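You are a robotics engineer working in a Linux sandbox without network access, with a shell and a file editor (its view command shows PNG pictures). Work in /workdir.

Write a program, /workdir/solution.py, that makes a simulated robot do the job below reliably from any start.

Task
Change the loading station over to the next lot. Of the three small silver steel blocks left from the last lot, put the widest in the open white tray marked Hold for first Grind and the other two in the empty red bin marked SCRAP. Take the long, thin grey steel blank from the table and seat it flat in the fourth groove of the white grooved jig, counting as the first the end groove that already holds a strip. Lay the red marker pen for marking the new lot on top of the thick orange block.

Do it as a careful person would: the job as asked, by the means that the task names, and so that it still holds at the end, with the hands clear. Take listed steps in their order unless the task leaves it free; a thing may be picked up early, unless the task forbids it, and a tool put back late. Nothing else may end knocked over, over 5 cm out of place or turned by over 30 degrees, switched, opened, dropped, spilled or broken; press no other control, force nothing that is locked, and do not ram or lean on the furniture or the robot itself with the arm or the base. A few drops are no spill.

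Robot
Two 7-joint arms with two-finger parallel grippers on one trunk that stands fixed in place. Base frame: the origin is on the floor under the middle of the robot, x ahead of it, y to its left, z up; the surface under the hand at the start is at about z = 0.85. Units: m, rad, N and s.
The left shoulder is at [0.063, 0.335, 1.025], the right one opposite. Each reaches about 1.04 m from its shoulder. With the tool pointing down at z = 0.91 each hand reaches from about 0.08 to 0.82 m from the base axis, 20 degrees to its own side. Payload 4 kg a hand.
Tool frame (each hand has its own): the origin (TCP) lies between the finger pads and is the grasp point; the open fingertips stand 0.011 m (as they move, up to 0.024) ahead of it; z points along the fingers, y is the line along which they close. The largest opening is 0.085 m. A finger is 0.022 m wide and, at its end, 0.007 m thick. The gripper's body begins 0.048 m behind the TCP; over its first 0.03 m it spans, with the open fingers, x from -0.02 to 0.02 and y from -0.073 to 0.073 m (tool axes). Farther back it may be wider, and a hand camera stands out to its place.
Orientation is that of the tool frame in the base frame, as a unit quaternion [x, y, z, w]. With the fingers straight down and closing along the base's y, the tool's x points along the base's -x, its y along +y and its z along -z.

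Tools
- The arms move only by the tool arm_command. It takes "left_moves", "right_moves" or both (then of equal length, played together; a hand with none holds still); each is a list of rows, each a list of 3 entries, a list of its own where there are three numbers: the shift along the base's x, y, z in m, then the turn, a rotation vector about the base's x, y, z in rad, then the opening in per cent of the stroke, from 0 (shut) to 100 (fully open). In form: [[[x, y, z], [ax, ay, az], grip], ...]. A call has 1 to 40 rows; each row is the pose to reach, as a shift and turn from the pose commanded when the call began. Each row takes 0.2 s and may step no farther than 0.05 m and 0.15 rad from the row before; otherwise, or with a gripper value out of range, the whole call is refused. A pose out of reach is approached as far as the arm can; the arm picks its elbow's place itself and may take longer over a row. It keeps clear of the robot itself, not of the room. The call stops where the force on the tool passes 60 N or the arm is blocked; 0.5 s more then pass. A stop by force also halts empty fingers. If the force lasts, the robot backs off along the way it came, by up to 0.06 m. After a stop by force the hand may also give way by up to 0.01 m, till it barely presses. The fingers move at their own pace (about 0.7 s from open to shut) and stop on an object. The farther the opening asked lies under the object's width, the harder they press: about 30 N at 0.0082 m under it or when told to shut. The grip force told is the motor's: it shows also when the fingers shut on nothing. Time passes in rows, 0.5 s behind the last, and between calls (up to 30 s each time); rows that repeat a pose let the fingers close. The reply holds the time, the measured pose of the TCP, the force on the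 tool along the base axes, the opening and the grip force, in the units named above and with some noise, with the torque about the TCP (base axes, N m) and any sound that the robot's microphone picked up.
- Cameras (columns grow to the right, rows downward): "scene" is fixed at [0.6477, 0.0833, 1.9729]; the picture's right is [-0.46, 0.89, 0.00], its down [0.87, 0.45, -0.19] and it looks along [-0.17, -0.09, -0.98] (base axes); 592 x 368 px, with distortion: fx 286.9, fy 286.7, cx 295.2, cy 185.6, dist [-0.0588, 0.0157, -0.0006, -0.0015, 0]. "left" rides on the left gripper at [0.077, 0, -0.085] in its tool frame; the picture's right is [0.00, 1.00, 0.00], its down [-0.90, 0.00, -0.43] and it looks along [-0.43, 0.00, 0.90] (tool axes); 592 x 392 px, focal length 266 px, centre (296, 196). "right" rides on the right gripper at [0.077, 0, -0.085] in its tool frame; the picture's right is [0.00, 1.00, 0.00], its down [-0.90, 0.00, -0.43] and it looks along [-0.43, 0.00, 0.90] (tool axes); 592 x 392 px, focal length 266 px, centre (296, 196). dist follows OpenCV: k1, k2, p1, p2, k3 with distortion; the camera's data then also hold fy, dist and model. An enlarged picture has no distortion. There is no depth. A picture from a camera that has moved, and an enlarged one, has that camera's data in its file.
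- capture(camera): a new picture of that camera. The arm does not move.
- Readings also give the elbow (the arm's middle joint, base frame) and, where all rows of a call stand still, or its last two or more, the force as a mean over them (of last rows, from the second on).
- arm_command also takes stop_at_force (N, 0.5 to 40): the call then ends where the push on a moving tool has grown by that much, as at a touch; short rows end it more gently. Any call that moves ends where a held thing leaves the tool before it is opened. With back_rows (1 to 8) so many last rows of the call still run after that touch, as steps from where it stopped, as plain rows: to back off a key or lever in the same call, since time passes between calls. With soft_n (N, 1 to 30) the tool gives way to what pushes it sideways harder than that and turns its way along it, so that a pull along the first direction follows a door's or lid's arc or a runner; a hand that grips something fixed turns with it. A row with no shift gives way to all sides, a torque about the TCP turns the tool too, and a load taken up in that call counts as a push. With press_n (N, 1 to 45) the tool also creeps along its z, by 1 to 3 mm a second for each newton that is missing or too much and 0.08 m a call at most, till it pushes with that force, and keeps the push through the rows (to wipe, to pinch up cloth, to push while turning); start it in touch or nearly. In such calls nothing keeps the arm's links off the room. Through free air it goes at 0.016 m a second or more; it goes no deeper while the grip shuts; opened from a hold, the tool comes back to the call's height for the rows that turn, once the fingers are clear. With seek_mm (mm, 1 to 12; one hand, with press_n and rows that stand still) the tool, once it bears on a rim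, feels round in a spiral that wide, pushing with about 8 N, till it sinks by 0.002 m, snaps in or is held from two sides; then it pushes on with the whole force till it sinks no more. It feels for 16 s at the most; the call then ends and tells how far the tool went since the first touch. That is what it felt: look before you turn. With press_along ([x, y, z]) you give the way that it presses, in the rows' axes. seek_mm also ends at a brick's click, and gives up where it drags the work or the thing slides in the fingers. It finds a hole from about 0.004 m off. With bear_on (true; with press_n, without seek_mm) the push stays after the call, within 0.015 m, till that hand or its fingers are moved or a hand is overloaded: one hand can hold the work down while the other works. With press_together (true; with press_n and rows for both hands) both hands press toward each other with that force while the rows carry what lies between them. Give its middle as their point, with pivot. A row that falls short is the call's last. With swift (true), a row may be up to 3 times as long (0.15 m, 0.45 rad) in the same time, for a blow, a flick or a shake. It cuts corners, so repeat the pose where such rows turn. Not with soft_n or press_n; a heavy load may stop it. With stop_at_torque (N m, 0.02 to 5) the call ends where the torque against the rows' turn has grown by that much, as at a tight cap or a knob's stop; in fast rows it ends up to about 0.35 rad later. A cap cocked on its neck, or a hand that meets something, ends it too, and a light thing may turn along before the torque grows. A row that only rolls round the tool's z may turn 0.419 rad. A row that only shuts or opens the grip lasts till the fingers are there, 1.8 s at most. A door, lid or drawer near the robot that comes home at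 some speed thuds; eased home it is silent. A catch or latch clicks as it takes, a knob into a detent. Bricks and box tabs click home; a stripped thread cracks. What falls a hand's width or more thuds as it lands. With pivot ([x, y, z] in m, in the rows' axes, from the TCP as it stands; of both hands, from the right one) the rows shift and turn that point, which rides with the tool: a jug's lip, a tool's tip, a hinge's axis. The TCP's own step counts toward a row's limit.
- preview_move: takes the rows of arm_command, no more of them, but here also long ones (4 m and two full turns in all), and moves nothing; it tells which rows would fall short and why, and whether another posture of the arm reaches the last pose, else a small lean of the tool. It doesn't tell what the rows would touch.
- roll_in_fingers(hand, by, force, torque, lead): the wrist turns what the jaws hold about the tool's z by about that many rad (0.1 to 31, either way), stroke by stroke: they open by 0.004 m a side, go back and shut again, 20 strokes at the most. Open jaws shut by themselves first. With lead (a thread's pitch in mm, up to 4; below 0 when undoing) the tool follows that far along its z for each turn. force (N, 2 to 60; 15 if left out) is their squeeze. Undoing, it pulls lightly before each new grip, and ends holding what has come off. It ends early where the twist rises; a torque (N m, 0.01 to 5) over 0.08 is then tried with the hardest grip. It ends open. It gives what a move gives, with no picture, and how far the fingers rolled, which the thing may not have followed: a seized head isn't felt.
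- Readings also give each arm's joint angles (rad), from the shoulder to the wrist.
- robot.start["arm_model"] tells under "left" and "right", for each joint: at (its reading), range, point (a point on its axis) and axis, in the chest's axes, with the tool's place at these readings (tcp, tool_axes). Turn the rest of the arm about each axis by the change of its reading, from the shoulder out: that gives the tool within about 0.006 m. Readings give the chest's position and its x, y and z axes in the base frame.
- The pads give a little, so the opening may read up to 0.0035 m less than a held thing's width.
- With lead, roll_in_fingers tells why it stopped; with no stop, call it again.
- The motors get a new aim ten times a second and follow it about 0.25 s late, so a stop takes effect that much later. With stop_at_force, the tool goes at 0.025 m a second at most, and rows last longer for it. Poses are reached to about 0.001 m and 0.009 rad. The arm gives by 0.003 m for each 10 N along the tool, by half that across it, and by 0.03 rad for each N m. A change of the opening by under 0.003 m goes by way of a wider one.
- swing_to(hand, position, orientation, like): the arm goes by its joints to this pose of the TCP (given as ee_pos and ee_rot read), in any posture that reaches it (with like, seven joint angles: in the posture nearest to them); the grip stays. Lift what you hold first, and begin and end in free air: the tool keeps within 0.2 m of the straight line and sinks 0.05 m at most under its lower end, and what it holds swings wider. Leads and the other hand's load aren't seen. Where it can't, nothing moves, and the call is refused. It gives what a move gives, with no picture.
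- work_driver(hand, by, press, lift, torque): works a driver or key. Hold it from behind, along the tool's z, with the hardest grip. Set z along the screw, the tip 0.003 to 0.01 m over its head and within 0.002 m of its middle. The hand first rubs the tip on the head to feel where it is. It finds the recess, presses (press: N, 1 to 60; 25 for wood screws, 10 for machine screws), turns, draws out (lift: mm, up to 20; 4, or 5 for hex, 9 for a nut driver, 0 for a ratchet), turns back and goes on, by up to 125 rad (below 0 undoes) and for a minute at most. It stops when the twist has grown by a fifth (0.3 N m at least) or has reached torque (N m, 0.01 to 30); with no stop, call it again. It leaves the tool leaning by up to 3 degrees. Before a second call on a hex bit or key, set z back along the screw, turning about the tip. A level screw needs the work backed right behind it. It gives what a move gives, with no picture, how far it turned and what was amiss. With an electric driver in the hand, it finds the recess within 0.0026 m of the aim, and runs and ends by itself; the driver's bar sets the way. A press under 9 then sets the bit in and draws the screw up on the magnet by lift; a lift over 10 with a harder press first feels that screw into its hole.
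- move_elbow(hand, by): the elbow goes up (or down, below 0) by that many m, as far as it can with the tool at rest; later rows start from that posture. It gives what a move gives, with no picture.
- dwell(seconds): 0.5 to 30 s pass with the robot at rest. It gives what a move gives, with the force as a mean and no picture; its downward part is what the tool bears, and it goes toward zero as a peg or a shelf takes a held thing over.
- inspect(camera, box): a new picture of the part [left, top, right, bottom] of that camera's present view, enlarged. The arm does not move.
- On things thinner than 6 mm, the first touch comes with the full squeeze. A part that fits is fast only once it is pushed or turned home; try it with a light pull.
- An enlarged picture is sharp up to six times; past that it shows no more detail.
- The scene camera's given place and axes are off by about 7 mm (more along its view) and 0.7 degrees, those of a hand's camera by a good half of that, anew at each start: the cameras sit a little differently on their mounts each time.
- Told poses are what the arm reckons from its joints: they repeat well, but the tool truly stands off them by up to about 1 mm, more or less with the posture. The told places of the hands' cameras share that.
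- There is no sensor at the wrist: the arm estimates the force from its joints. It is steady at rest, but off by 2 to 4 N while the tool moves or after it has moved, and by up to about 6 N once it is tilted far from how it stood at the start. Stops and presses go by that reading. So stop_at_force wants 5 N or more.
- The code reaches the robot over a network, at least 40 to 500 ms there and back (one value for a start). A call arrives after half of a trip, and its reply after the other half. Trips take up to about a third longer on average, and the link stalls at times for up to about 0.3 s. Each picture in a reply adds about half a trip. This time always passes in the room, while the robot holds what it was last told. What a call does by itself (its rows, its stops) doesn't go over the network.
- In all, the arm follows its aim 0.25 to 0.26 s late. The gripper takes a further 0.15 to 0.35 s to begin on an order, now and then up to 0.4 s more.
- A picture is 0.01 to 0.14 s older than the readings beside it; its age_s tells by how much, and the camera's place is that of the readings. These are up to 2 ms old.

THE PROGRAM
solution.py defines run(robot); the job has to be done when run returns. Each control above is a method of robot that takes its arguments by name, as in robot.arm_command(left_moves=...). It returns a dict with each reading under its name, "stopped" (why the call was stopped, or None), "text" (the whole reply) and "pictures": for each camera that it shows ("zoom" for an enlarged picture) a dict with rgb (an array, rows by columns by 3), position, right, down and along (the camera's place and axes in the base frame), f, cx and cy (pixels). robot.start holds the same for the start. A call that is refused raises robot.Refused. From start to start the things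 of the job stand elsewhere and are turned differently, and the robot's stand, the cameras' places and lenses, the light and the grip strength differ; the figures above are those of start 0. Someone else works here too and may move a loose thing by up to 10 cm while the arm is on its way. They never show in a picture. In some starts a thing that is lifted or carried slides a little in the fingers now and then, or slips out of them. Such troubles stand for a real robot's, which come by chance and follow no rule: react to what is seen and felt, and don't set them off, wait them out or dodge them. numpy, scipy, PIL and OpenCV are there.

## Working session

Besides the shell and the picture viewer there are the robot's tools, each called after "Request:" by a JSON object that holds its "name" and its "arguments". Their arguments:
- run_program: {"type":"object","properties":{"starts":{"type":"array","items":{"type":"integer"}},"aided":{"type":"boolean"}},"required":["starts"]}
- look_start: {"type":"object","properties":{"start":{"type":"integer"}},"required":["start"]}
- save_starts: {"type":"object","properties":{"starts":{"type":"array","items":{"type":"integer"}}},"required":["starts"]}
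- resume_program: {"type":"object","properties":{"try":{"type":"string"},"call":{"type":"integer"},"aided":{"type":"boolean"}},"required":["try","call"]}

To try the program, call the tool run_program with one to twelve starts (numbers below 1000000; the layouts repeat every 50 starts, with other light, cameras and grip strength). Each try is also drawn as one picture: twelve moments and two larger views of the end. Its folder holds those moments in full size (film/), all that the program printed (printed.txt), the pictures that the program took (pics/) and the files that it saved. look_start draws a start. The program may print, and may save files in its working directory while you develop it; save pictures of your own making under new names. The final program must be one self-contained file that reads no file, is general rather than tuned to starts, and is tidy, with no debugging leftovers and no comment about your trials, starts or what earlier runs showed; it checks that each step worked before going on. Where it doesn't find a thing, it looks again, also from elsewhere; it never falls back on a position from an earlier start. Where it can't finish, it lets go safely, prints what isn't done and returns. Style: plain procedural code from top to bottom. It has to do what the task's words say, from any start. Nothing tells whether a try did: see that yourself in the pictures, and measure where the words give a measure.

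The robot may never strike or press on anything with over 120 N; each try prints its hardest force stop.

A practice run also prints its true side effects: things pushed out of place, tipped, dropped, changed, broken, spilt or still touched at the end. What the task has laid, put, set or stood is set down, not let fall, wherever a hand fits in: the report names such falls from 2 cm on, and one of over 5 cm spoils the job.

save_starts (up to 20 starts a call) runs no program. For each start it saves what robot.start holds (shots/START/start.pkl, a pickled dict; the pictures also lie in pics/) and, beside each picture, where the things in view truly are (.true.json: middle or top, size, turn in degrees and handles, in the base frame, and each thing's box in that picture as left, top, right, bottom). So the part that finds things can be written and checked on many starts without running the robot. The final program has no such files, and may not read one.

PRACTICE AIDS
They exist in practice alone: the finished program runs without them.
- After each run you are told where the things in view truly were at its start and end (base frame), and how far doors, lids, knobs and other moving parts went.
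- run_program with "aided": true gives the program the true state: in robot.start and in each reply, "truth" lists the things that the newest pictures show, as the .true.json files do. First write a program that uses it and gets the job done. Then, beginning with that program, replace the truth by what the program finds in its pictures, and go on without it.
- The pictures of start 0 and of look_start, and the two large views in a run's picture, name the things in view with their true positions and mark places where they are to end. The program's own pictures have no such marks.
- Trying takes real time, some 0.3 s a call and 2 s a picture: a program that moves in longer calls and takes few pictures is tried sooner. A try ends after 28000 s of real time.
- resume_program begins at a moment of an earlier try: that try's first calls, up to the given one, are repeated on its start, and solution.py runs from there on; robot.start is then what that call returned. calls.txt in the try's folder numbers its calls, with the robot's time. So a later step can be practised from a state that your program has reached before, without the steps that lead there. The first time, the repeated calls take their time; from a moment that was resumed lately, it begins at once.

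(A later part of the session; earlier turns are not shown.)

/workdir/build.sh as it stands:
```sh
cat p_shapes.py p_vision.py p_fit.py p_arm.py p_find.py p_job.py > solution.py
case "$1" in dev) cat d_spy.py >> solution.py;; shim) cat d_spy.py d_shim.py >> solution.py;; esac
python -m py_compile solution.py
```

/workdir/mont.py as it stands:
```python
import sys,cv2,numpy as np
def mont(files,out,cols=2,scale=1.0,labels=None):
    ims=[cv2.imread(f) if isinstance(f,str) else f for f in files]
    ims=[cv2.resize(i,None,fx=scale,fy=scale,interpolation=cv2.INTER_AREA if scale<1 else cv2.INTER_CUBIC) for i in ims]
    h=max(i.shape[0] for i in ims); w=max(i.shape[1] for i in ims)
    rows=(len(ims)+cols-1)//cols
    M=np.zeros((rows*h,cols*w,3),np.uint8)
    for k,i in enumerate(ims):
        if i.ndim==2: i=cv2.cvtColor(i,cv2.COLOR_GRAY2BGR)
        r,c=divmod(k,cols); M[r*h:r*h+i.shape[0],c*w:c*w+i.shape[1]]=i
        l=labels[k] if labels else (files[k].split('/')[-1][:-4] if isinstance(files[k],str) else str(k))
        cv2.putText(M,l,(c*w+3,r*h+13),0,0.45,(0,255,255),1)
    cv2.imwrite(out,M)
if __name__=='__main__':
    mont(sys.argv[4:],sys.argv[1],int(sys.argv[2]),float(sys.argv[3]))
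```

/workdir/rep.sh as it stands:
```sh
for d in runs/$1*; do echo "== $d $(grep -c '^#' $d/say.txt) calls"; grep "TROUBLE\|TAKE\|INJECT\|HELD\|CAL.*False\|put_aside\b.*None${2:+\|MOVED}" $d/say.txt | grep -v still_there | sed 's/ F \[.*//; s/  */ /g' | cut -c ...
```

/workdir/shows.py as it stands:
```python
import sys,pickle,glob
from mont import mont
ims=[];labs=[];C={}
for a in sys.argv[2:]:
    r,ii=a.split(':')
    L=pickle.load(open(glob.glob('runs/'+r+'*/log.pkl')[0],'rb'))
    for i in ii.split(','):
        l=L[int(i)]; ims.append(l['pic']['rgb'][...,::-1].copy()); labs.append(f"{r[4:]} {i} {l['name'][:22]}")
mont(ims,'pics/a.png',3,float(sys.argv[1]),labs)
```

Request:
{"name": "run_program", "arguments": {"starts": [101,107,113,119], "aided": true}}

```text
start 101: the program ran to its end; ended at 372 s after 151 calls; force stops 0; side effects: none; picture: runs/045_start101/film.png
truly, at the start (base frame, m): gauge block middle [0.36, -0.125, 0.854], turned 114.0 degrees; scrap bin middle [0.71, -0.261, 0.907], turned 0.0 degrees; gauge block middle [0.358, -0.223, 0.854], turned 162.0 degrees; gauge block middle [0.631, 0.137, 0.854], turned -138.0 degrees; parts tray middle [0.824, 0.232, 0.876], turned -90.0 degrees; steel blank middle [0.316, -0.072, 0.851], turned -91.0 degrees; fourth jig groove top [0.536, -0.186, 0.9], turned -90.0 degrees; marker pen middle [0.536, 0.163, 0.859], turned -32.0 degrees; stop block middle [0.559, -0.009, 0.875], turned -90.0 degrees; ground strip middle [0.536, -0.079, 0.902], turned 0.0 degrees; loading jig middle [0.536, -0.205, 0.878], turned -90.0 degrees
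truly, at the end (base frame, m): gauge block middle [0.719, -0.261, 0.858], turned 0.0 degrees; scrap bin middle [0.71, -0.261, 0.907], turned 0.0 degrees; gauge block middle [0.713, -0.222, 0.858], turned 91.0 degrees; gauge block middle [0.87, 0.228, 0.858], turned 93.0 degrees; parts tray middle [0.824, 0.232, 0.876], turned -90.0 degrees; steel blank middle [0.537, -0.186, 0.902], turned -180.0 degrees; fourth jig groove top [0.536, -0.186, 0.9], turned -90.0 degrees; marker pen middle [0.562, -0.001, 0.909], turned 0.0 degrees; stop block middle [0.559, -0.009, 0.875], turned -90.0 degrees; acrylic frame middle [0.468, -0.662, 0.854], turned -92.0 degrees; plastic guide middle [0.47, -0.595, 0.86], turned -92.0 degrees; plastic spacer middle [0.456, -0.534, 0.862], turned -94.0 degrees; plastic spacer middle [0.466, -0.542, 0.86], turned -91.0 degrees; plastic spacer middle [0.457, -0.534, 0.86], turned -91.0 degrees; microfibre cloth middle [0.491, 0.569, 0.853], its own corners [[0.317, 0.73, 0.853], [0.332, 0.406, 0.854], [0.655, 0.415, 0.853], [0.64, 0.738, 0.855]], 100% lying open; plastic spacer middle [0.465, -0.527, 0.86], turned -91.0 degrees
truly, parts that move: line two start button slides from 0 (shut) to 4 (open) mm: -0 at the start, -0 to -0 on the way, -0 at the end; line two direction switch turns from -45 (shut) to 45 (open) degrees: 0 at the start, 0 to 0 on the way, 0 at the end

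start 107: the program ran to its end; ended at 422 s after 159 calls; force stops 0; side effects: none; picture: runs/045_start107/film.png
truly, at the start (base frame, m): gauge block middle [0.32, -0.175, 0.854], turned -173.0 degrees; scrap bin middle [0.66, -0.311, 0.907], turned 0.0 degrees; gauge block middle [0.3, -0.284, 0.854], turned 69.0 degrees; gauge block middle [0.529, 0.071, 0.854], turned 32.0 degrees; parts tray middle [0.774, 0.182, 0.876], turned -90.0 degrees; steel blank middle [0.351, 0.154, 0.851], turned -23.0 degrees; fourth jig groove top [0.486, -0.236, 0.9], turned -90.0 degrees; marker pen middle [0.34, 0.06, 0.859], turned 0.0 degrees; stop block middle [0.509, -0.059, 0.875], turned -90.0 degrees; ground strip middle [0.486, -0.13, 0.902], turned 0.0 degrees; loading jig middle [0.486, -0.256, 0.878], turned -90.0 degrees
truly, at the end (base frame, m): scrap bin middle [0.663, -0.311, 0.907], turned 0.0 degrees; gauge block middle [0.663, -0.274, 0.858], turned -83.0 degrees; gauge block middle [0.779, 0.183, 0.858], turned 178.0 degrees; parts tray middle [0.774, 0.182, 0.876], turned -90.0 degrees; steel blank middle [0.487, -0.236, 0.902], turned 0.0 degrees; fourth jig groove top [0.486, -0.236, 0.9], turned -90.0 degrees; marker pen middle [0.509, -0.053, 0.909], turned 0.0 degrees; stop block middle [0.509, -0.059, 0.875], turned -90.0 degrees; plastic guide middle [0.42, -0.645, 0.86], turned -92.0 degrees; plastic spacer middle [0.406, -0.584, 0.862], turned -95.0 degrees; plastic spacer middle [0.416, -0.592, 0.86], turned -91.0 degrees; plastic spacer middle [0.407, -0.584, 0.86], turned -91.0 degrees; plastic spacer middle [0.415, -0.577, 0.86], turned -91.0 degrees; acrylic frame middle [0.418, -0.712, 0.854], turned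 -92.0 degrees; plastic spacer middle [0.418, -0.569, 0.862], turned -95.0 degrees; plastic spacer middle [0.41, -0.569, 0.86], turned -91.0 degrees
truly, parts that move: line two start button slides from 0 (shut) to 4 (open) mm: -0 at the start, -0 to -0 on the way, -0 at the end; line two direction switch turns from -45 (shut) to 45 (open) degrees: 0 at the start, 0 to 0 on the way, 0 at the end

start 113: the program ran to its end; ended at 436 s after 164 calls; force stops 0; side effects: none; picture: runs/045_start113/film.png
truly, at the start (base frame, m): gauge block middle [0.312, -0.257, 0.854], turned 142.0 degrees; scrap bin middle [0.66, -0.311, 0.907], turned 0.0 degrees; gauge block middle [0.266, -0.281, 0.854], turned -52.0 degrees; gauge block middle [0.547, 0.135, 0.854], turned 157.0 degrees; parts tray middle [0.741, 0.187, 0.876], turned 8.0 degrees; steel blank middle [0.296, 0.185, 0.851], turned -105.0 degrees; fourth jig groove top [0.486, -0.236, 0.9], turned -90.0 degrees; marker pen middle [0.437, 0.09, 0.859], turned 2.0 degrees; stop block middle [0.509, -0.059, 0.875], turned -90.0 degrees; loading jig middle [0.486, -0.255, 0.878], turned -90.0 degrees; ground strip middle [0.486, -0.129, 0.902], turned 0.0 degrees; plastic guide middle [0.42, -0.543, 0.86], turned -91.0 degrees; plastic spacer middle [0.408, -0.561, 0.86], turned -91.0 degrees; plastic spacer middle [0.418, -0.569, 0.862], turned -94.0 degrees
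truly, at the end (base frame, m): gauge block middle [0.662, -0.352, 0.858], turned 0.0 degrees; scrap bin middle [0.66, -0.311, 0.907], turned 0.0 degrees; gauge block middle [0.665, -0.312, 0.858], turned 89.0 degrees; gauge block middle [0.746, 0.187, 0.858], turned -175.0 degrees; parts tray middle [0.741, 0.187, 0.876], turned 8.0 degrees; steel blank middle [0.487, -0.236, 0.902], turned 180.0 degrees; fourth jig groove top [0.486, -0.236, 0.9], turned -90.0 degrees; marker pen middle [0.509, -0.052, 0.909], turned 0.0 degrees; stop block middle [0.509, -0.059, 0.875], turned -90.0 degrees; plastic guide middle [0.42, -0.645, 0.86], turned -92.0 degrees; plastic spacer middle [0.406, -0.584, 0.862], turned -94.0 degrees; plastic spacer middle [0.416, -0.592, 0.86], turned -91.0 degrees; plastic spacer middle [0.407, -0.584, 0.86], turned -91.0 degrees; plastic spacer middle [0.415, -0.577, 0.86], turned -91.0 degrees; acrylic frame middle [0.418, -0.712, 0.854], turned -92.0 degrees; plastic spacer middle [0.418, -0.569, 0.862], turned -94.0 degrees
truly, parts that move: line two start button slides from 0 (shut) to 4 (open) mm: -0 at the start, -0 to -0 on the way, -0 at the end; line two direction switch turns from -45 (shut) to 45 (open) degrees: 0 at the start, 0 to 0 on the way, 0 at the end

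start 119: the program ran to its end; ended at 891 s after 241 calls; force stops 0; side effects: none; picture: runs/045_start119/film.png
truly, at the start (base frame, m): gauge block middle [0.328, -0.125, 0.854], turned 166.0 degrees; scrap bin middle [0.66, -0.311, 0.907], turned 0.0 degrees; gauge block middle [0.303, -0.226, 0.854], turned -5.0 degrees; gauge block middle [0.601, 0.09, 0.854], turned -138.0 degrees; parts tray middle [0.774, 0.182, 0.876], turned -90.0 degrees; steel blank middle [0.276, 0.049, 0.851], turned -75.0 degrees; fourth jig groove top [0.486, -0.236, 0.9], turned -90.0 degrees; marker pen middle [0.435, 0.147, 0.859], turned 84.0 degrees; stop block middle [0.509, -0.059, 0.875], turned -90.0 degrees; ground strip middle [0.486, -0.13, 0.902], turned 0.0 degrees; loading jig middle [0.486, -0.256, 0.878], turned -90.0 degrees
truly, at the end (base frame, m): scrap bin middle [0.656, -0.311, 0.907], turned 0.0 degrees; gauge block middle [0.654, -0.352, 0.858], turned -97.0 degrees; gauge block middle [0.777, 0.163, 0.858], turned 179.0 degrees; parts tray middle [0.774, 0.182, 0.876], turned -90.0 degrees; steel blank middle [0.494, -0.236, 0.905], turned 0.0 degrees; fourth jig groove top [0.486, -0.236, 0.9], turned -90.0 degrees; marker pen middle [0.506, -0.05, 0.91], turned 0.0 degrees; stop block middle [0.509, -0.059, 0.875], turned -90.0 degrees; plastic guide middle [0.42, -0.645, 0.86], turned -92.0 degrees; plastic spacer middle [0.406, -0.584, 0.862], turned -95.0 degrees; plastic spacer middle [0.416, -0.592, 0.86], turned -91.0 degrees; plastic spacer middle [0.407, -0.584, 0.86], turned -91.0 degrees; plastic spacer middle [0.415, -0.577, 0.86], turned -91.0 degrees; acrylic frame middle [0.418, -0.712, 0.854], turned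 -92.0 degrees; plastic spacer middle [0.418, -0.569, 0.862], turned -95.0 degrees; plastic spacer middle [0.41, -0.569, 0.86], turned -91.0 degrees
truly, parts that move: line two start button slides from 0 (shut) to 4 (open) mm: -0 at the start, -0 to -0 on the way, -0 at the end; line two direction switch turns from -45 (shut) to 45 (open) degrees: 0 at the start, 0 to 0 on the way, 0 at the end; line one start button slides from 0 (shut) to 4 (open) mm: -0 at the start, -0 to -0 on the way, -0 at the end
Not done: seat the blank in the fourth groove (found no blank).
```

```bash
cd /workdir; ./rep.sh 045 1; grep -n -A75 "TAKE blank" runs/045_start119/say.txt | cut -c1-250 | head -110
```

```text
== runs/045_start101 150 calls
 TAKE block 20 table [0.632 0.136 0.733] true [ 0.631 0.137 -2.409 0.85 0.859 0. ]
 INJECT plan_grasp block 20 False [0.629 0.134 0.857 0.583 0.417 0.275] 0
 TAKE block 5 table [ 0.359 -0.124 1.975] true [ 0.36 -0.125 1.99 0.85 0.859 0. ]
 INJECT plan_grasp block 5 False [ 0.358 -0.119 0.859 -1.316 0.164 -0.629] 0
 TAKE block 10 table [ 0.357 -0.222 2.827] true [ 0.358 -0.223 2.827 0.85 0.859 0. ]
 INJECT plan_grasp block 10 True [ 0.358 -0.219 0.857 -1.735 0.106 0.641] 0
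 TAKE blank table [ 0.315 -0.071 1.556] true [ 0.316 -0.072 -1.588 0.85 0.852 0. ]
 INJECT plan_drag blank None [ 0.314 -0.081 0.855 -1.585 -0.004 -0.3 ] [0.00043655 0.02999682 0. 0. 0. 0. ]
 INJECT plan_drag blank None [ 0.315 -0.051 0.855 -1.585 -0.004 -0.3 ] [0.00043655 0.02999682 0. 0. 0. 0. ]
 INJECT plan_grasp blank False [ 0.315 -0.038 0.853 -1.585 0.004 0.3 ] 0
 MOVED blank [ 0.316 -0.072 -1.588] [ 0.316 -0.044 -1.588]
 TAKE blank table [ 0.315 -0.043 1.559] true [ 0.316 -0.044 -1.588 0.85 0.852 0. ]
 INJECT plan_grasp blank False [ 0.315 -0.04 0.853 -1.582 0.003 0.3 ] 0
 HELD [ 5.39 -0.99 -0.8 ] plan [3. 0. 0.] true [3.31 1.1 0.12]
 TAKE marker table [0.533 0.166 5.715] true [ 0.536 0.163 -0.559 0.85 0.868 0. ]
 INJECT plan_drag marker None [ 0.524 0.172 0.871 2.573 -0.253 0.161] [ 0.0252863 -0.0161432 0. 0. 0. 0. ]
 INJECT plan_drag marker None [ 0.55 0.156 0.871 2.573 -0.253 0.161] [ 0.0252863 -0.0161432 0. 0. 0. 0. ]
 INJECT plan_grasp marker False [0.559 0.15 0.852 2.573 0. 0. ] 0
 MOVED marker [ 0.536 0.163 -0.559] [ 0.563 0.148 -0.559]
 TAKE marker table [0.56 0.152 5.721] true [ 0.563 0.148 -0.559 0.85 0.868 0. ]
 INJECT plan_grasp marker False [0.56 0.152 0.852 2.579 0. 0. ] 0
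== runs/045_start107 158 calls
 TAKE block 20 table [0.53 0.071 0.566] true [0.529 0.071 0.559 0.85 0.859 0. ]
 INJECT plan_grasp block 20 False [ 0.533 0.074 0.857 0.716 -0.377 -0.328] 0
 TAKE block 5 table [ 0.318 -0.175 0.119] true [ 0.32 -0.175 -3.019 0.85 0.859 0. ]
 INJECT plan_grasp block 5 False [ 0.323 -0.175 0.859 -0.031 -0.65 0.02 ] 0
 TAKE block 10 table [ 0.299 -0.284 1.214] true [ 0.3 -0.284 1.204 0.85 0.859 0. ]
 INJECT plan_grasp block 10 True [ 0.296 -0.282 0.857 -0.507 -0.568 0.316] 0
 TAKE blank table [0.349 0.154 2.752] true [ 0.351 0.154 -0.401 0.85 0.852 0. ]
 INJECT plan_drag blank None [ 0.339 0.158 0.855 -3.531 -0.277 0.114] [ 0.02774964 -0.01139988 0. 0. 0. 0. ]
 INJECT plan_drag blank None [ 0.367 0.147 0.855 -3.531 -0.277 0.114] [ 0.02774964 -0.01139988 0. 0. 0. 0. ]
 INJECT plan_grasp blank False [ 0.379 0.142 0.853 -3.531 0.277 -0.114] 0
 MOVED blank [ 0.351 0.154 -0.401] [ 0.379 0.144 -0.401]
 TAKE blank table [0.377 0.145 2.749] true [ 0.379 0.144 -0.401 0.85 0.852 0. ]
 INJECT plan_grasp blank False [ 0.38 0.144 0.853 -3.534 0.277 -0.115] 0
 HELD [4.11 0.28 0.46] plan [3. 0. 0.] true [ 2.77 1.5 -0.12]
 TAKE marker table [0.337 0.062 0.008] true [0.34 0.06 0. 0.85 0.868 0. ]
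 INJECT plan_drag marker None [ 3.270e-01 6.200e-02 8.710e-01 -3.133e+00 -3.000e-01 -2.000e-03] [0.02999901 0.00024353 0. 0. 0. 0. ]
 INJECT plan_drag marker None [ 3.570e-01 6.200e-02 8.710e-01 -3.133e+00 -3.000e-01 -2.000e-03] [0.02999901 0.00024353 0. 0. 0. 0. ]
 INJECT plan_grasp marker False [ 0.367 0.062 0.852 -3.133 0. 0. ] 0
 MOVED marker [0.34 0.06 0. ] [0.369 0.061 0. ]
 TAKE marker table [0.366 0.063 0.003] true [0.369 0.061 0. 0.85 0.868 0. ]
 INJECT plan_grasp marker False [ 0.366 0.063 0.852 -3.139 0. 0. ] 0
== runs/045_start113 163 calls
 TAKE block 20 table [0.547 0.135 2.737] true [0.547 0.135 2.74 0.85 0.859 0. ]
 INJECT plan_grasp block 20 False [ 0.543 0.136 0.857 2.887 0.484 -0.126] 0
 TAKE block 5 table [ 0.313 -0.257 2.485] true [ 0.312 -0.257 2.478 0.85 0.859 0. ]
 INJECT plan_grasp block 5 False [ 0.31 -0.253 0.859 -0.807 0.45 -0.469] 0
 TAKE block 10 table [ 0.267 -0.281 2.247] true [ 0.266 -0.281 -0.908 0.85 0.859 0. ]
 INJECT plan_grasp block 10 True [ 0.265 -0.283 0.857 -5.457 -0.441 -0.478] 0
 TAKE blank table [0.297 0.185 1.306] true [ 0.296 0.185 -1.833 0.85 0.852 0. ]
 INJECT plan_drag blank None [ 0.294 0.175 0.855 -1.836 -0.078 -0.29 ] [0.00784878 0.02895508 0. 0. 0. 0. ]
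 INJECT plan_drag blank None [ 0.3 0.173 0.856 -1.836 0.077 -0.29 ] [-0.0076803 0.02900022 0. 0. 0. 0. ]
 INJECT plan_drag blank None [ 0.3 0.173 0.855 -1.836 0.212 -0.213] [-0.02115145 0.02127478 0. 0. 0. 0. ]
 INJECT plan_drag blank None [ 0.279 0.195 0.855 -1.836 0.212 -0.213] [-0.02115145 0.02127478 0. 0. 0. 0. ]
 INJECT plan_grasp blank False [ 0.276 0.21 0.853 -1.836 0.078 0.29 ] 0
 MOVED blank [ 0.296 0.185 -1.833] [ 0.273 0.206 -1.85 ]
 TAKE blank table [0.273 0.206 1.297] true [ 0.273 0.206 -1.85 0.85 0.852 0. ]
 INJECT plan_grasp blank False [ 0.274 0.209 0.853 -1.844 0.081 0.289] 0
 HELD [3.79 1.29 0.8 ] plan [3. 0. 0.] true [ 4.11 0.05 -0.35]
 TAKE marker table [0.437 0.092 0.021] true [0.437 0.09 0.035 0.85 0.868 0. ]
 INJECT plan_drag marker None [ 0.426 0.092 0.871 -3.12 -0.3 -0.006] [0.02999323 0.00063715 0. 0. 0. 0. ]
 INJECT plan_drag marker None [ 0.456 0.092 0.871 -3.12 -0.3 -0.006] [0.02999323 0.00063715 0. 0. 0. 0. ]
 INJECT plan_grasp marker False [ 0.467 0.092 0.852 -3.12 0. 0. ] 0
 MOVED marker [0.437 0.09 0.035] [0.465 0.092 0.035]
 TAKE marker table [0.465 0.093 0.018] true [0.465 0.092 0.035 0.85 0.868 0. ]
 INJECT plan_grasp marker False [ 0.465 0.093 0.852 -3.123 0. 0. ] 0
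== runs/045_start119 240 calls
 TAKE block 20 table [0.602 0.09 0.733] true [ 0.601 0.09 -2.409 0.85 0.859 0. ]
 INJECT plan_grasp block 20 False [0.599 0.088 0.857 0.583 0.417 0.275] 0
 TAKE block 5 table [ 0.327 -0.125 2.904] true [ 0.328 -0.125 2.897 0.85 0.859 0. ]
 INJECT plan_grasp block 5 False [ 0.322 -0.123 0.859 -0.388 0.602 -0.246] 0
 MOVED bin [ 0.66 -0.311 1.571] [ 0.656 -0.311 1.571]
 TAKE block 10 table [ 0.302 -0.226 3.051] true [ 0.303 -0.226 -0.087 0.85 0.859 0. ]
 INJECT plan_grasp block 10 True [ 0.302 -0.229 0.857 -1.511 0.039 -0.649] 0
 TAKE blank table [0.275 0.049 1.824] true [ 0.276 0.049 -1.309 0.85 0.852 0. ]
 INJECT plan_drag blank None [ 0.273 0.059 0.855 -4.459 -0.075 0.29 ] [ 0.00751157 -0.02904439 0. 0. 0. 0. ]
 INJECT plan_drag blank None [ 0.28 0.03 0.855 -4.459 -0.075 0.29 ] [ 0.00751157 -0.02904439 0. 0. 0. 0. ]
 INJECT plan_grasp blank False [ 0.283 0.017 0.853 -4.459 0.075 -0.29 ] 0
 MOVED blank [ 0.276 0.049 -1.309] [ 0.284 0.021 -1.309]
 TAKE blank table [0.283 0.021 1.827] true [ 0.284 0.021 -1.309 0.85 0.852 0. ]
 INJECT plan_grasp blank False [ 0.284 0.018 0.853 -4.456 0.076 -0.29 ] 0
 HELD [11.88 0.61 -0.11] plan [3. 0. 0.] true [ 2.52 0.06 -0.46]
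 TROUBLE RESULT seat_blank False
 STEP ['blank', 'leaning blank'] TROUBLE found no blank
 TAKE marker table [0.434 0.149 1.462] true [0.435 0.147 1.466 0.85 0.868 0. ]
 INJECT plan_drag marker None [ 0.433 0.138 0.871 1.462 -0.033 -0.298] [0.00325128 0.0298233 0. 0. 0. 0. ]
 INJECT plan_drag marker None [ 0.436 0.168 0.871 1.462 -0.033 -0.298] [0.00325128 0.0298233 0. 0. 0. 0. ]
 INJECT plan_grasp marker False [0.438 0.178 0.852 1.462 0. 0. ] 0
 MOVED marker [0.435 0.147 1.466] [0.437 0.176 1.466]
 TAKE marker table [0.436 0.178 1.463] true [0.437 0.176 1.466 0.85 0.868 0. ]
 INJECT plan_grasp marker False [0.436 0.178 0.852 1.463 0. 0. ] 0
 TROUBLE RuntimeError('it slipped out of the fingers')
 MOVED marker [0.437 0.176 1.466] [0.473 0.01 0.087]
 TAKE marker table [0.472 0.011 0.076] true [4.73e-01 1.00e-02 8.70e-02 8.44e-01 8.72e-01 5.40e+01]
 INJECT plan_drag marker None [ 0.462 0.004 0.871 0.076 -0.13 -0.27 ] [0.01298313 0.02704512 0. 0. 0. 0. ]
 INJECT plan_drag marker None [ 0.475 0.031 0.871 0.076 -0.13 -0.27 ] [0.01298313 0.02704512 0. 0. 0. 0. ]
 INJECT plan_grasp marker False [0.485 0.039 0.852 0.076 0. 0. ] 0
 MOVED marker [0.473 0.01 0.087] [0.485 0.022 0.087]
 TAKE marker table [0.486 0.024 0.079] true [4.85e-01 2.20e-02 8.70e-02 8.46e-01 8.73e-01 3.60e+01]
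 INJECT plan_grasp marker False [ 0.486 0.024 0.852 -3.063 0. 0. ] 0
132:   TAKE blank table [0.275 0.049 1.824] true [ 0.276  0.049 -1.309  0.85   0.852  0.   ]
133-   INJECT plan_drag blank None [ 0.273  0.059  0.855 -4.459 -0.075  0.29 ] [ 0.00751157 -0.02904439  0.          0.          0.          0.        ]
134-   INJECT plan_drag blank None [ 0.28   0.03   0.855 -4.459 -0.075  0.29 ] [ 0.00751157 -0.02904439  0.          0.          0.          0.        ]
135-   INJECT plan_grasp blank False [ 0.283  0.017  0.853 -4.459  0.075 -0.29 ] 0
136-#90 246.6 r move/travel/drag_clear 5r g0 [0.2749, 0.0524, 0.9072] F [-0.5, -0.5, -0.1] gap 0.0 19.6 j [1.3, 0.4, 0.6, 2.0, -0.7, 0.8, -1.6] 
137-#91 247.9 r take/take/do_step 2r g0 [0.2749, 0.0525, 0.9073] F [-0.4, -0.4, -0.2] gap 0.0 19.1 j [1.3, 0.4, 0.6, 2.0, -0.7, 0.8, -1.6] 
138-#92 252.2 r <genexpr>/lower/drag_clear 19r g0 [0.2745, 0.0522, 0.8779] F [0.0, -2.1, 1.1] gap 0.0 15.6 j [1.3, 0.4, 0.6, 2.0, -0.8, 0.7, -1.5] ['stopped in row 18 (right hand): the force on the tool changed by as mu']
139-#93 255.1 r drag_clear/take/take 10r g0 [0.2827, 0.0249, 0.8777] F [0.4, 1.6, 7.2] gap 0.0 15.2 j [1.2, 0.4, 0.6, 2.1, -0.8, 0.7, -1.4] 
140-#94 256.5 r drag_clear/take/take 3r g0 [0.2819, 0.0223, 0.8989] F [0.6, -1.3, -0.9] gap 0.0 19.4 j [1.3, 0.4, 0.6, 2.0, -0.7, 0.8, -1.5] 
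141-#95 261.6 r move/travel/park 21r g0 [0.3802, -0.6497, 1.0836] F [0.3, -0.3, -0.8] gap 0.0 19.9 j [-0.2, 0.4, 1.0, 1.3, -0.4, 1.5, -0.2] 
142-#96 266.8 l move/travel/go_over 18r g100 [0.2811, 0.0332, 1.0538] F [-0.6, -0.5, 1.4] gap 0.0849 0.0 j [0.4, 0.2, -0.6, 1.6, 0.1, 1.3, 2.1] 
143-   MOVED blank [ 0.276  0.049 -1.309] [ 0.284  0.021 -1.309]
144-#97 PIC 29 left find:['blank', 'leaning blank']
145-   seen ['marker'] on table 1.3s: 0.52 marker [0.432, 0.147, 1.525] err 0.1,3.2mm 3.4deg | 0.38 marker [0.419, 0.023, 4.612] err -124.6,2.6mm 0.3deg | 0.34 marker [0.468, 0.142, 0.93] err -2.0,-33.4mm -30.7deg
146-   seen ['blank', 'leaning blank'] on table 6.7s: 0.84 blank [0.286, 0.022, 1.833] err -0.2,1.8mm 0.0deg | 0.27 blank [0.248, 0.02, 1.446] err -7.9,-35.0mm -22.2deg | 0.21 blank [0.299, -0.029, 1.833] err 52.4,1.8mm -0.0deg
147-#98 279.9 l move/travel/park 18r g100 [0.3798, 0.6489, 1.0843] F [0.0, 0.7, 1.8] gap 0.0849 0.1 j [-0.7, 0.3, 0.2, 1.3, -0.1, 1.5, 2.5] 
148-#99 285.6 r move/travel/go_over 20r g100 [0.286, 0.0215, 0.9758] F [0.3, -0.2, -0.8] gap 0.0849 0.1 j [1.5, 0.4, 0.7, 1.7, -0.3, 1.2, -2.0] 
149-#100 PIC 30 right look_closely:['blank', 'leaning blank']
150-   seen ['blank', 'leaning blank'] on table 2.8s: 0.83 blank [0.283, 0.021, 1.827] err 0.0,-1.0mm -0.3deg | 0.22 blank [0.277, 0.046, 1.824] err -26.1,-0.7mm -0.5deg | 0.18 blank [0.268, 0.014, 2.097] err 2.2,-17.5mm 15.2deg
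151:   TAKE blank table [0.283 0.021 1.827] true [ 0.284  0.021 -1.309  0.85   0.852  0.   ]
152-   INJECT plan_grasp blank False [ 0.284  0.018  0.853 -4.456  0.076 -0.29 ] 0
153-#101 291.1 r move/travel/pick_up 5r g33 [0.2806, 0.0251, 0.9042] F [-1.1, 0.3, 0.9] gap 0.0283 0.0 j [1.6, 0.6, 0.7, 1.6, -0.2, 1.2, -2.2] 
154-#102 292.3 r take/take/do_step 2r g33 [0.2808, 0.0251, 0.9042] F [-1.1, 0.4, 0.9] gap 0.0283 0.1 j [1.6, 0.6, 0.7, 1.6, -0.2, 1.2, -2.2] 
155-#103 293.3 r move/pick_up/take 1r g33 [0.2821, 0.0246, 0.9043] F [-0.8, 0.8, 0.3] gap 0.0283 0.0 j [1.6, 0.6, 0.7, 1.6, -0.2, 1.2, -2.2] 
156-#104 297.7 r <genexpr>/lower/pick_up 18r g33 [0.2824, 0.0247, 0.8759] F [-1.1, 0.0, 1.3] gap 0.0283 0.4 j [1.6, 0.7, 0.7, 1.7, -0.2, 1.1, -2.2] ['stopped in row 18 (right hand): the force on the tool changed by as mu']
157-#105 298.8 r pick_up/take/take 1r g33 [0.2823, 0.0248, 0.8758] F [-0.9, -0.6, 3.1] gap 0.0283 0.0 j [1.6, 0.7, 0.7, 1.7, -0.2, 1.1, -2.2] 
158-#106 301.1 r take/take/do_step 2r g8 [0.2824, 0.0251, 0.8764] F [0.1, -0.2, 4.8] gap 0.012 11.7 j [1.6, 0.7, 0.7, 1.7, -0.2, 1.1, -2.2] 
159-#107 302.7 r move/pick_up/take 4r g8 [0.2818, 0.0244, 0.8997] F [-1.4, -0.2, -0.6] gap 0.012 12.1 j [1.6, 0.7, 0.7, 1.6, -0.2, 1.2, -2.2] 
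160-#108 306.5 r move/travel/bring 14r g8 [0.4514, -0.253, 0.9624] F [-0.9, 0.1, -0.8] gap 0.0115 11.6 j [0.6, 0.1, 0.4, 2.1, 0.0, 0.7, -0.2] 
161-#109 PIC 31 right bring:jig
162-   seen ['jig'] on table 0.8s: 0.94 jig [0.485, -0.236, -0.002] err -1.0,0.3mm -0.1deg | 0.39 jig [0.485, -0.332, 3.139] err -1.1,-96.1mm -0.1deg | 0.32 jig [0.484, -0.143, 0.016] err -2.3,93.3mm 0.9deg
163-   RESULT still_there True
164-   HELD [11.88  0.61 -0.11] plan [3. 0. 0.] true [ 2.52  0.06 -0.46]
165-   jig err -1.0,0.3mm -0.1deg
166-#110 309.6 r move/seat_blank/g 5r g8 [0.4899, -0.2349, 0.9466] F [-1.4, -0.3, -1.5] gap 0.0115 12.1 j [0.6, 0.2, 0.4, 2.0, -0.0, 0.6, -0.2] 
167-#111 PIC 32 right seat_blank:jig
168-   jig err -1.0,0.2mm -0.1deg
169-#112 311.1 r move/seat_blank/g 1r g8 [0.4898, -0.2348, 0.9425] F [-1.5, -0.1, -1.8] gap 0.0115 11.7 j [0.6, 0.3, 0.4, 2.0, -0.0, 0.6, -0.2] 
170-#113 312.1 r move/set_down/seat_blank 1r g8 [0.49, -0.2358, 0.9424] F [-1.1, -0.3, -1.5] gap 0.0115 11.6 j [0.6, 0.3, 0.4, 2.0, -0.0, 0.6, -0.2] 
171-#114 315.3 r <genexpr>/lower/set_down 16r g8 [0.4895, -0.2353, 0.9298] F [-0.9, -0.1, -0.2] gap 0.012 11.0 j [0.6, 0.3, 0.4, 2.0, -0.1, 0.6, -0.2] ['stopped in row 12 (right hand): the force on the tool changed by as mu']
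172-#115 316.7 r set_down/seat_blank/g 2r g24 [0.4896, -0.2353, 0.9298] F [-0.6, 0.1, -1.0] gap 0.02 0.1 j [0.6, 0.3, 0.4, 2.0, -0.1, 0.6, -0.2] 
173-#116 318.1 r move/set_down/seat_blank 3r g24 [0.4903, -0.2347, 0.9467] F [-0.4, -0.1, -0.8] gap 0.02 0.0 j [0.6, 0.2, 0.4, 2.0, -0.0, 0.6, -0.2] 
174-#117 319.2 r move/set_down/seat_blank 1r g24 [0.4898, -0.2359, 0.9681] F [-0.6, -0.6, -0.4] gap 0.02 0.1 j [0.6, 0.2, 0.4, 1.9, -0.0, 0.7, -0.2] 
175-#118 320.9 r move/travel/go_over 4r g100 [0.4844, -0.2357, 1.0246] F [-0.5, -0.3, 0.4] gap 0.0851 0.0 j [0.5, 0.3, 0.4, 1.6, -0.1, 1.3, -0.1] 
176-#119 PIC 33 right blank_is_seated:
177-   jig err -1.0,0.5mm -0.1deg
178-   TROUBLE RESULT seat_blank False
179-#120 322.8 r move/travel/go_over 2r g100 [0.4547, -0.2351, 1.0393] F [-0.2, -0.3, 0.7] gap 0.0851 0.1 j [0.5, 0.2, 0.3, 1.6, -0.1, 1.3, -0.1] 
180-#121 PIC 34 right look_closely:['jig']
181-   seen ['jig'] on table 1.3s: 1.00 jig [0.485, -0.235, -0.001] err -0.9,0.8mm -0.1deg | 0.90 jig [0.485, -0.342, 3.14] err -1.0,-105.7mm -0.1deg | 0.29 jig [0.489, -0.301, 6.202] err 3.3,-65.3mm -4.7deg
182-#122 325.8 r move/travel/go_over 2r g100 [0.4858, -0.2151, 1.0604] F [-0.1, 0.1, -1.2] gap 0.0851 0.1 j [0.5, 0.3, 0.3, 1.4, -0.1, 1.4, -0.2] 
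183-#123 PIC 35 right steel_on_jig:['blank', 'leaning blank']
184-#124 331.9 r move/travel/go_over 24r g100 [0.4851, -0.2754, 1.0605] F [0.2, -0.5, -0.5] gap 0.0851 0.0 j [0.0, 0.3, -0.1, 1.5, 0.0, 1.4, 2.7] 
185-#125 PIC 36 right steel_on_jig:['blank', 'leaning blank']
186-#126 334.1 r move/travel/go_over 4r g100 [0.4143, -0.1953, 1.0598] F [0.5, 0.7, -0.9] gap 0.0851 0.1 j [0.2, 0.2, -0.3, 1.6, 0.0, 1.3, 2.7] 
187-#127 PIC 37 right steel_on_jig:['blank', 'leaning blank']
188-#128 359.2 r move/travel/go_over 4r g100 [0.4978, -0.2358, 1.0537] F [0.3, -0.2, 0.2] gap 0.0851 0.2 j [0.1, 0.3, -0.1, 1.4, 0.0, 1.4, 2.6] 
189-#129 PIC 38 right find:['blank', 'leaning blank']
190-   seen ['marker'] on table 1.2s: 0.45 marker [0.571, 0.005, 6.281] err -126.8,-150.2mm -84.1deg | 0.35 marker [0.625, -0.103, 1.435] err -228.7,-215.4mm -1.8deg | 0.31 marker [0.374, -0.313, 4.949] err -464.0,12.8mm 19.6deg
191-   seen ['blank', 'leaning blank'] on table 9.4s: 0.20 blank [0.643, -0.061, 1.132] err 148.7,175.1mm 64.8deg | 0.14 blank [0.372, -0.327, 1.568] err -122.5,-90.7mm 89.8deg | 0.13 leaning blank [0.612, -0.059, 4.239, 0.509] 
192-   seen ['blank', 'leaning blank'] on orange block 6.4s: 
193-   seen ['blank', 'leaning blank'] on tray 0.0s: 
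194-#130 376.6 r move/travel/go_over 4r g100 [0.5456, -0.1351, 1.0541] F [-0.9, -0.4, -1.1] gap 0.0851 0.1 j [0.3, 0.5, -0.2, 1.1, 0.1, 1.5, 2.7] 
195-#131 PIC 39 right find:['blank', 'leaning blank']
196-   seen ['marker'] on table 1.3s: 0.42 marker [0.622, -0.105, 1.596] err -230.6,-212.8mm 7.4deg | 0.35 marker [0.563, -0.005, 6.146] err -137.4,-143.3mm 88.1deg | 0.33 marker [0.619, -0.148, 4.527] err -274.0,-213.4mm -4.6deg
197-   seen ['blank', 'leaning blank'] on table 10.8s: 0.33 leaning blank [0.562, -0.004, 3.319, 0.321]  | 0.24 blank [0.641, -0.067, 1.574] err 147.1,168.7mm -89.8deg | 0.22 leaning blank [0.456, -0.015, 3.433, 0.51] 
198-   seen ['blank', 'leaning blank'] on orange block 6.0s: 
199-   seen ['blank', 'leaning blank'] on tray 5.9s: 
200-#132 400.4 r move/travel/go_over 4r g100 [0.562, -0.0044, 0.9778] F [0.1, -0.4, 0.5] gap 0.0851 0.1 j [0.5, 0.8, -0.3, 1.0, 0.2, 1.4, 2.6] 
201-#133 PIC 40 right look_closely:['blank', 'leaning blank']
202-   seen ['blank', 'leaning blank'] on table 6.0s: 0.14 blank [0.649, -0.065, 1.565] err 154.7,170.9mm 89.7deg | 0.14 blank [0.589, 0.014, 0.236] err 95.4,250.2mm 13.5deg | 0.10 blank [0.544, 0.008, 0.239] err 49.8,243.7mm 13.7deg
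203-#134 410.0 r move/travel/go_over 10r g100 [0.5651, -0.3349, 1.0521] F [-0.1, 0.2, 0.1] gap 0.0851 0.1 j [-0.1, 0.5, -0.1, 1.2, 0.1, 1.5, 2.9] 
204-#135 PIC 41 right find:['blank', 'leaning blank']
205-   seen ['marker'] on table 1.1s: 0.43 marker [0.618, -0.084, 1.541] err -210.3,-206.3mm 4.3deg | 0.36 marker [0.579, -0.44, 2.264] err -569.0,-205.1mm 45.7deg | 0.32 marker [0.651, -0.09, 0.507] err -213.1,-239.5mm -54.9deg
206-   seen ['blank', 'leaning blank'] on table 9.3s: 0.22 blank [0.522, -0.443, 0.268] err 28.3,-206.7mm 15.3deg | 0.18 blank [0.519, -0.429, 0.058] err 25.0,-193.1mm 3.3deg | 0.16 leaning blank [0.548, -0.486, 2.99, 0.212] 
207-   seen ['blank', 'leaning blank'] on orange block 6.4s: 
208-   seen ['blank', 'leaning blank'] on tray 0.0s: 
209-#136 429.4 r move/travel/go_over 6r g100 [0.3649, -0.3356, 1.054] F [-0.8, -0.5, -0.4] gap 0.0851 0.1 j [-0.2, 0.0, -0.2, 1.8, 0.0, 1.3, 2.9] 
210-#137 PIC 42 right find:['blank', 'leaning blank']
211-   seen ['marker'] on table 1.3s: 0.30 marker [0.385, -0.421, 1.516] err -570.5,-9.6mm 2.9deg | 0.21 marker [0.38, -0.102, 4.987] err -253.7,29.0mm 21.7deg | 0.00 marker [0.522, -0.463, 5.603] err -597.5,-150.4mm 57.0deg
212-   seen ['blank', 'leaning blank'] on table 9.0s: 0.18 blank [0.25, -0.495, 1.495] err -244.1,-258.9mm 85.7deg | 0.17 blank [0.256, -0.421, 1.568] err -238.4,-184.9mm 89.8deg | 0.13 blank [0.381, -0.194, 1.562] err -113.5,41.6mm 89.5deg
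213-   seen ['blank', 'leaning blank'] on orange block 5.1s: 
214-   seen ['blank', 'leaning blank'] on tray 0.0s: 
215-#138 445.9 r move/travel/go_over 7r g100 [0.3659, -0.0954, 1.0542] F [-0.8, -0.2, 0.4] gap 0.0851 0.0 j [0.3, 0.2, -0.5, 1.6, 0.1, 1.3, 2.4] 
216-#139 PIC 43 right find:['blank', 'leaning blank']
217-   seen ['marker'] on table 1.0s: 0.89 marker [0.434, 0.151, 1.453] err 3.9,1.5mm -0.8deg | 0.37 marker [0.47, -0.002, 3.517] err -145.0,-50.5mm -62.5deg | 0.33 marker [0.475, 0.038, 5.51] err -104.3,-51.3mm 51.7deg
218-   seen ['blank', 'leaning blank'] on table 9.0s: 0.21 blank [0.418, 0.099, 1.233] err -76.2,335.0mm 70.7deg | 0.11 blank [0.247, -0.066, 1.452] err -246.9,169.7mm 83.2deg | 0.11 blank [0.441, 0.099, 1.582] err -52.7,334.7mm -89.3deg
219-   seen ['blank', 'leaning blank'] on orange block 4.9s: 
220-   seen ['blank', 'leaning blank'] on tray 0.0s: 
221-#140 463.3 r move/travel/park 16r g100 [0.3794, -0.6505, 1.084] F [-0.3, -0.1, -0.9] gap 0.0851 0.1 j [-0.7, 0.3, 0.2, 1.3, -0.1, 1.5, 2.5] 
222-#141 467.9 l move/travel/go_over 15r g100 [0.5451, 0.1261, 1.054] F [-0.3, -0.1, 1.1] gap 0.0849 0.1 j [0.2, 0.6, -0.3, 1.1, 0.2, 1.5, 2.6] 
223-#142 PIC 44 left find:['blank', 'leaning blank']
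224-   seen ['marker'] on table 0.8s: 1.00 marker [0.434, 0.146, 1.463] err -0.8,0.8mm -0.2deg | 0.49 marker [0.445, 0.234, 4.586] err 87.5,-0.4mm -1.3deg | 0.42 marker [0.645, -0.069, 2.345] err -193.1,-231.9mm 50.3deg
225-   seen ['blank', 'leaning blank'] on table 7.1s: 0.21 blank [0.444, 0.108, 1.469] err -50.1,343.5mm 84.2deg | 0.19 blank [0.445, 0.126, 1.463] err -48.5,361.6mm 83.8deg | 0.16 blank [0.521, 0.356, 0.09] err 26.8,591.9mm 5.2deg
226-   seen ['blank', 'leaning blank'] on orange block 5.1s: 
```

```bash
cd /workdir; python shows.py 1.1 045_start119:31,32,33,35,36,37
```

```text
(no output)
```

View /workdir/pics/a.png

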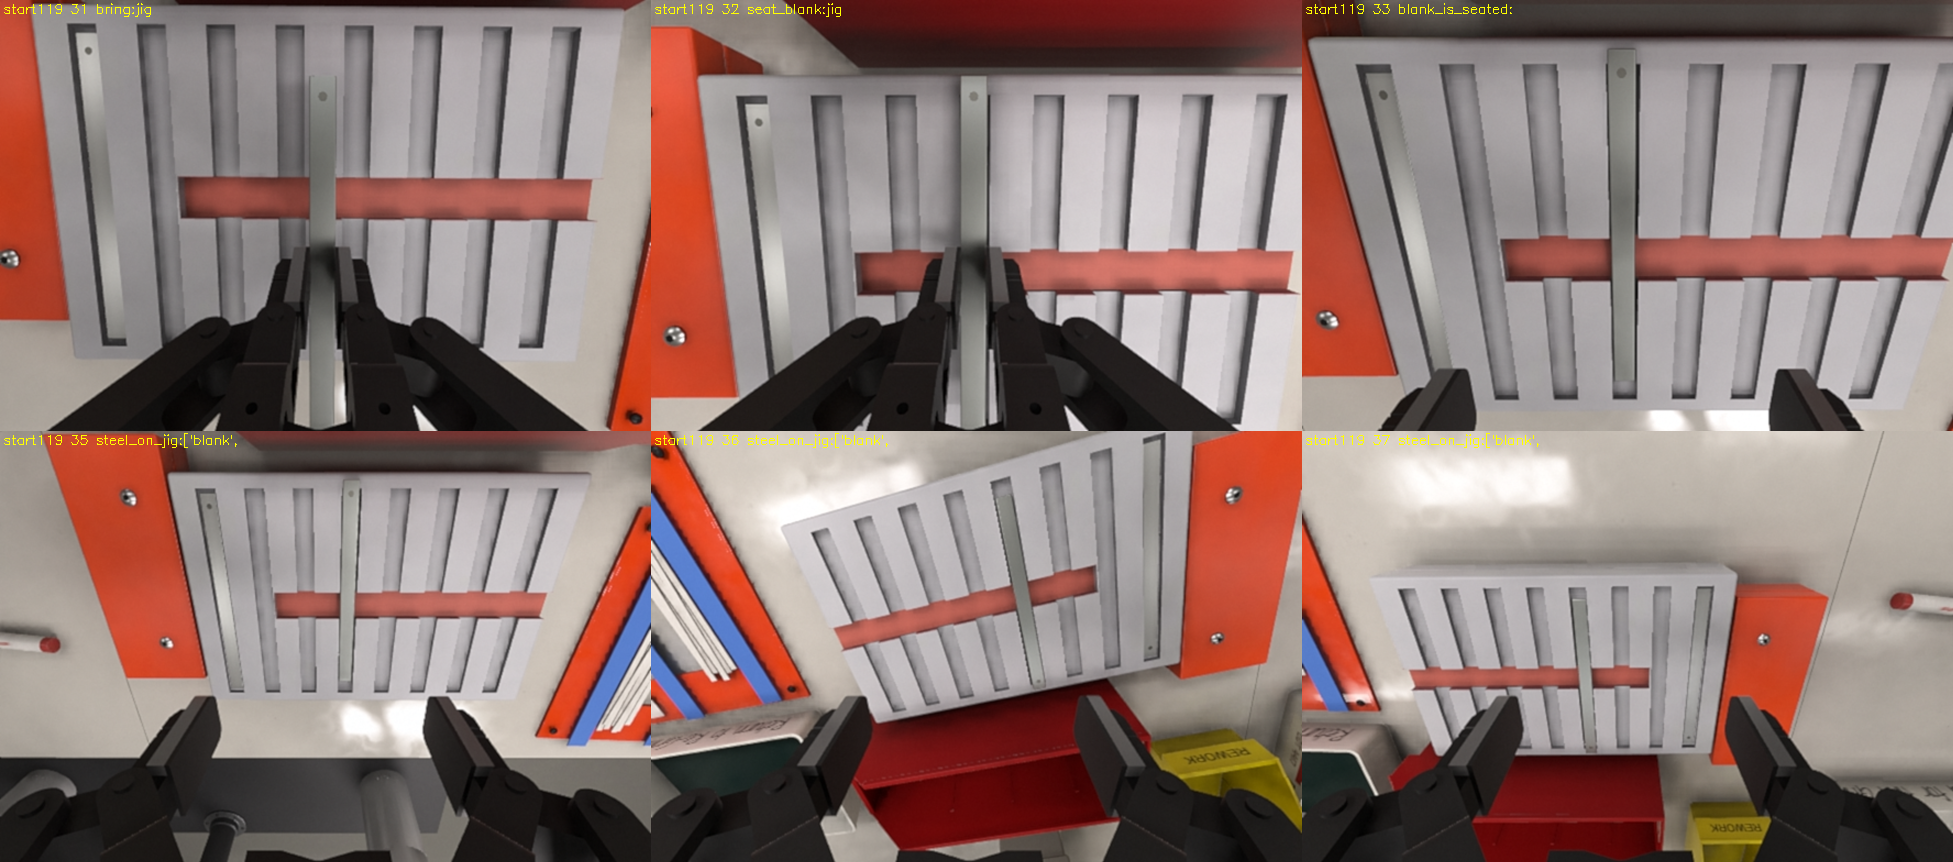

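```bash
cd /workdir; ./build.sh; ls runs | awk -F_ '{print $1}' | uniq -c | tail -22 | tr '\n' ' '; cat t20.py | head -60; cat t18.py | head -50
```

```text
      1 024       2 025       1 026       2 027       6 028       6 029       1 030       6 031       4 032       4 033       1 034       1 035       1 036       1 037       3 038       4 039       2 040       9 041       7 042       4 043       4 044       4 045 from t19 import *
for s in (28,29,53,55,3,4): t=time.time(); print(s,one(s),time.time()-t)
import glob,pickle,numpy as np
from solution import *
np.set_printoptions(linewidth=250,suppress=True,precision=3)
import os
R={}
for f in sorted(glob.glob('runs/0[234]*/say.txt')):
    d=os.path.dirname(f); s=int(d.split('start')[1])%50
    if s in R or not os.path.exists(d+'/log.pkl'): continue
    L=pickle.load(open(d+'/log.pkl','rb')); T={}
    for l in L:
        for k,v in l['true'].items(): T.setdefault(k,v)
    if all(k in T for k in LARGE): R[s]=T
pickle.dump(R,open('layouts.pkl','wb'))
for s,T in sorted(R.items()):
    j=np.r_[T['jig'][:2],0]
    print(s,j[:2],*[f"{k[:4]} {relative(j,T[k][:3]).round(3).tolist()}" for k in ('bin','tray','orange block')])
```

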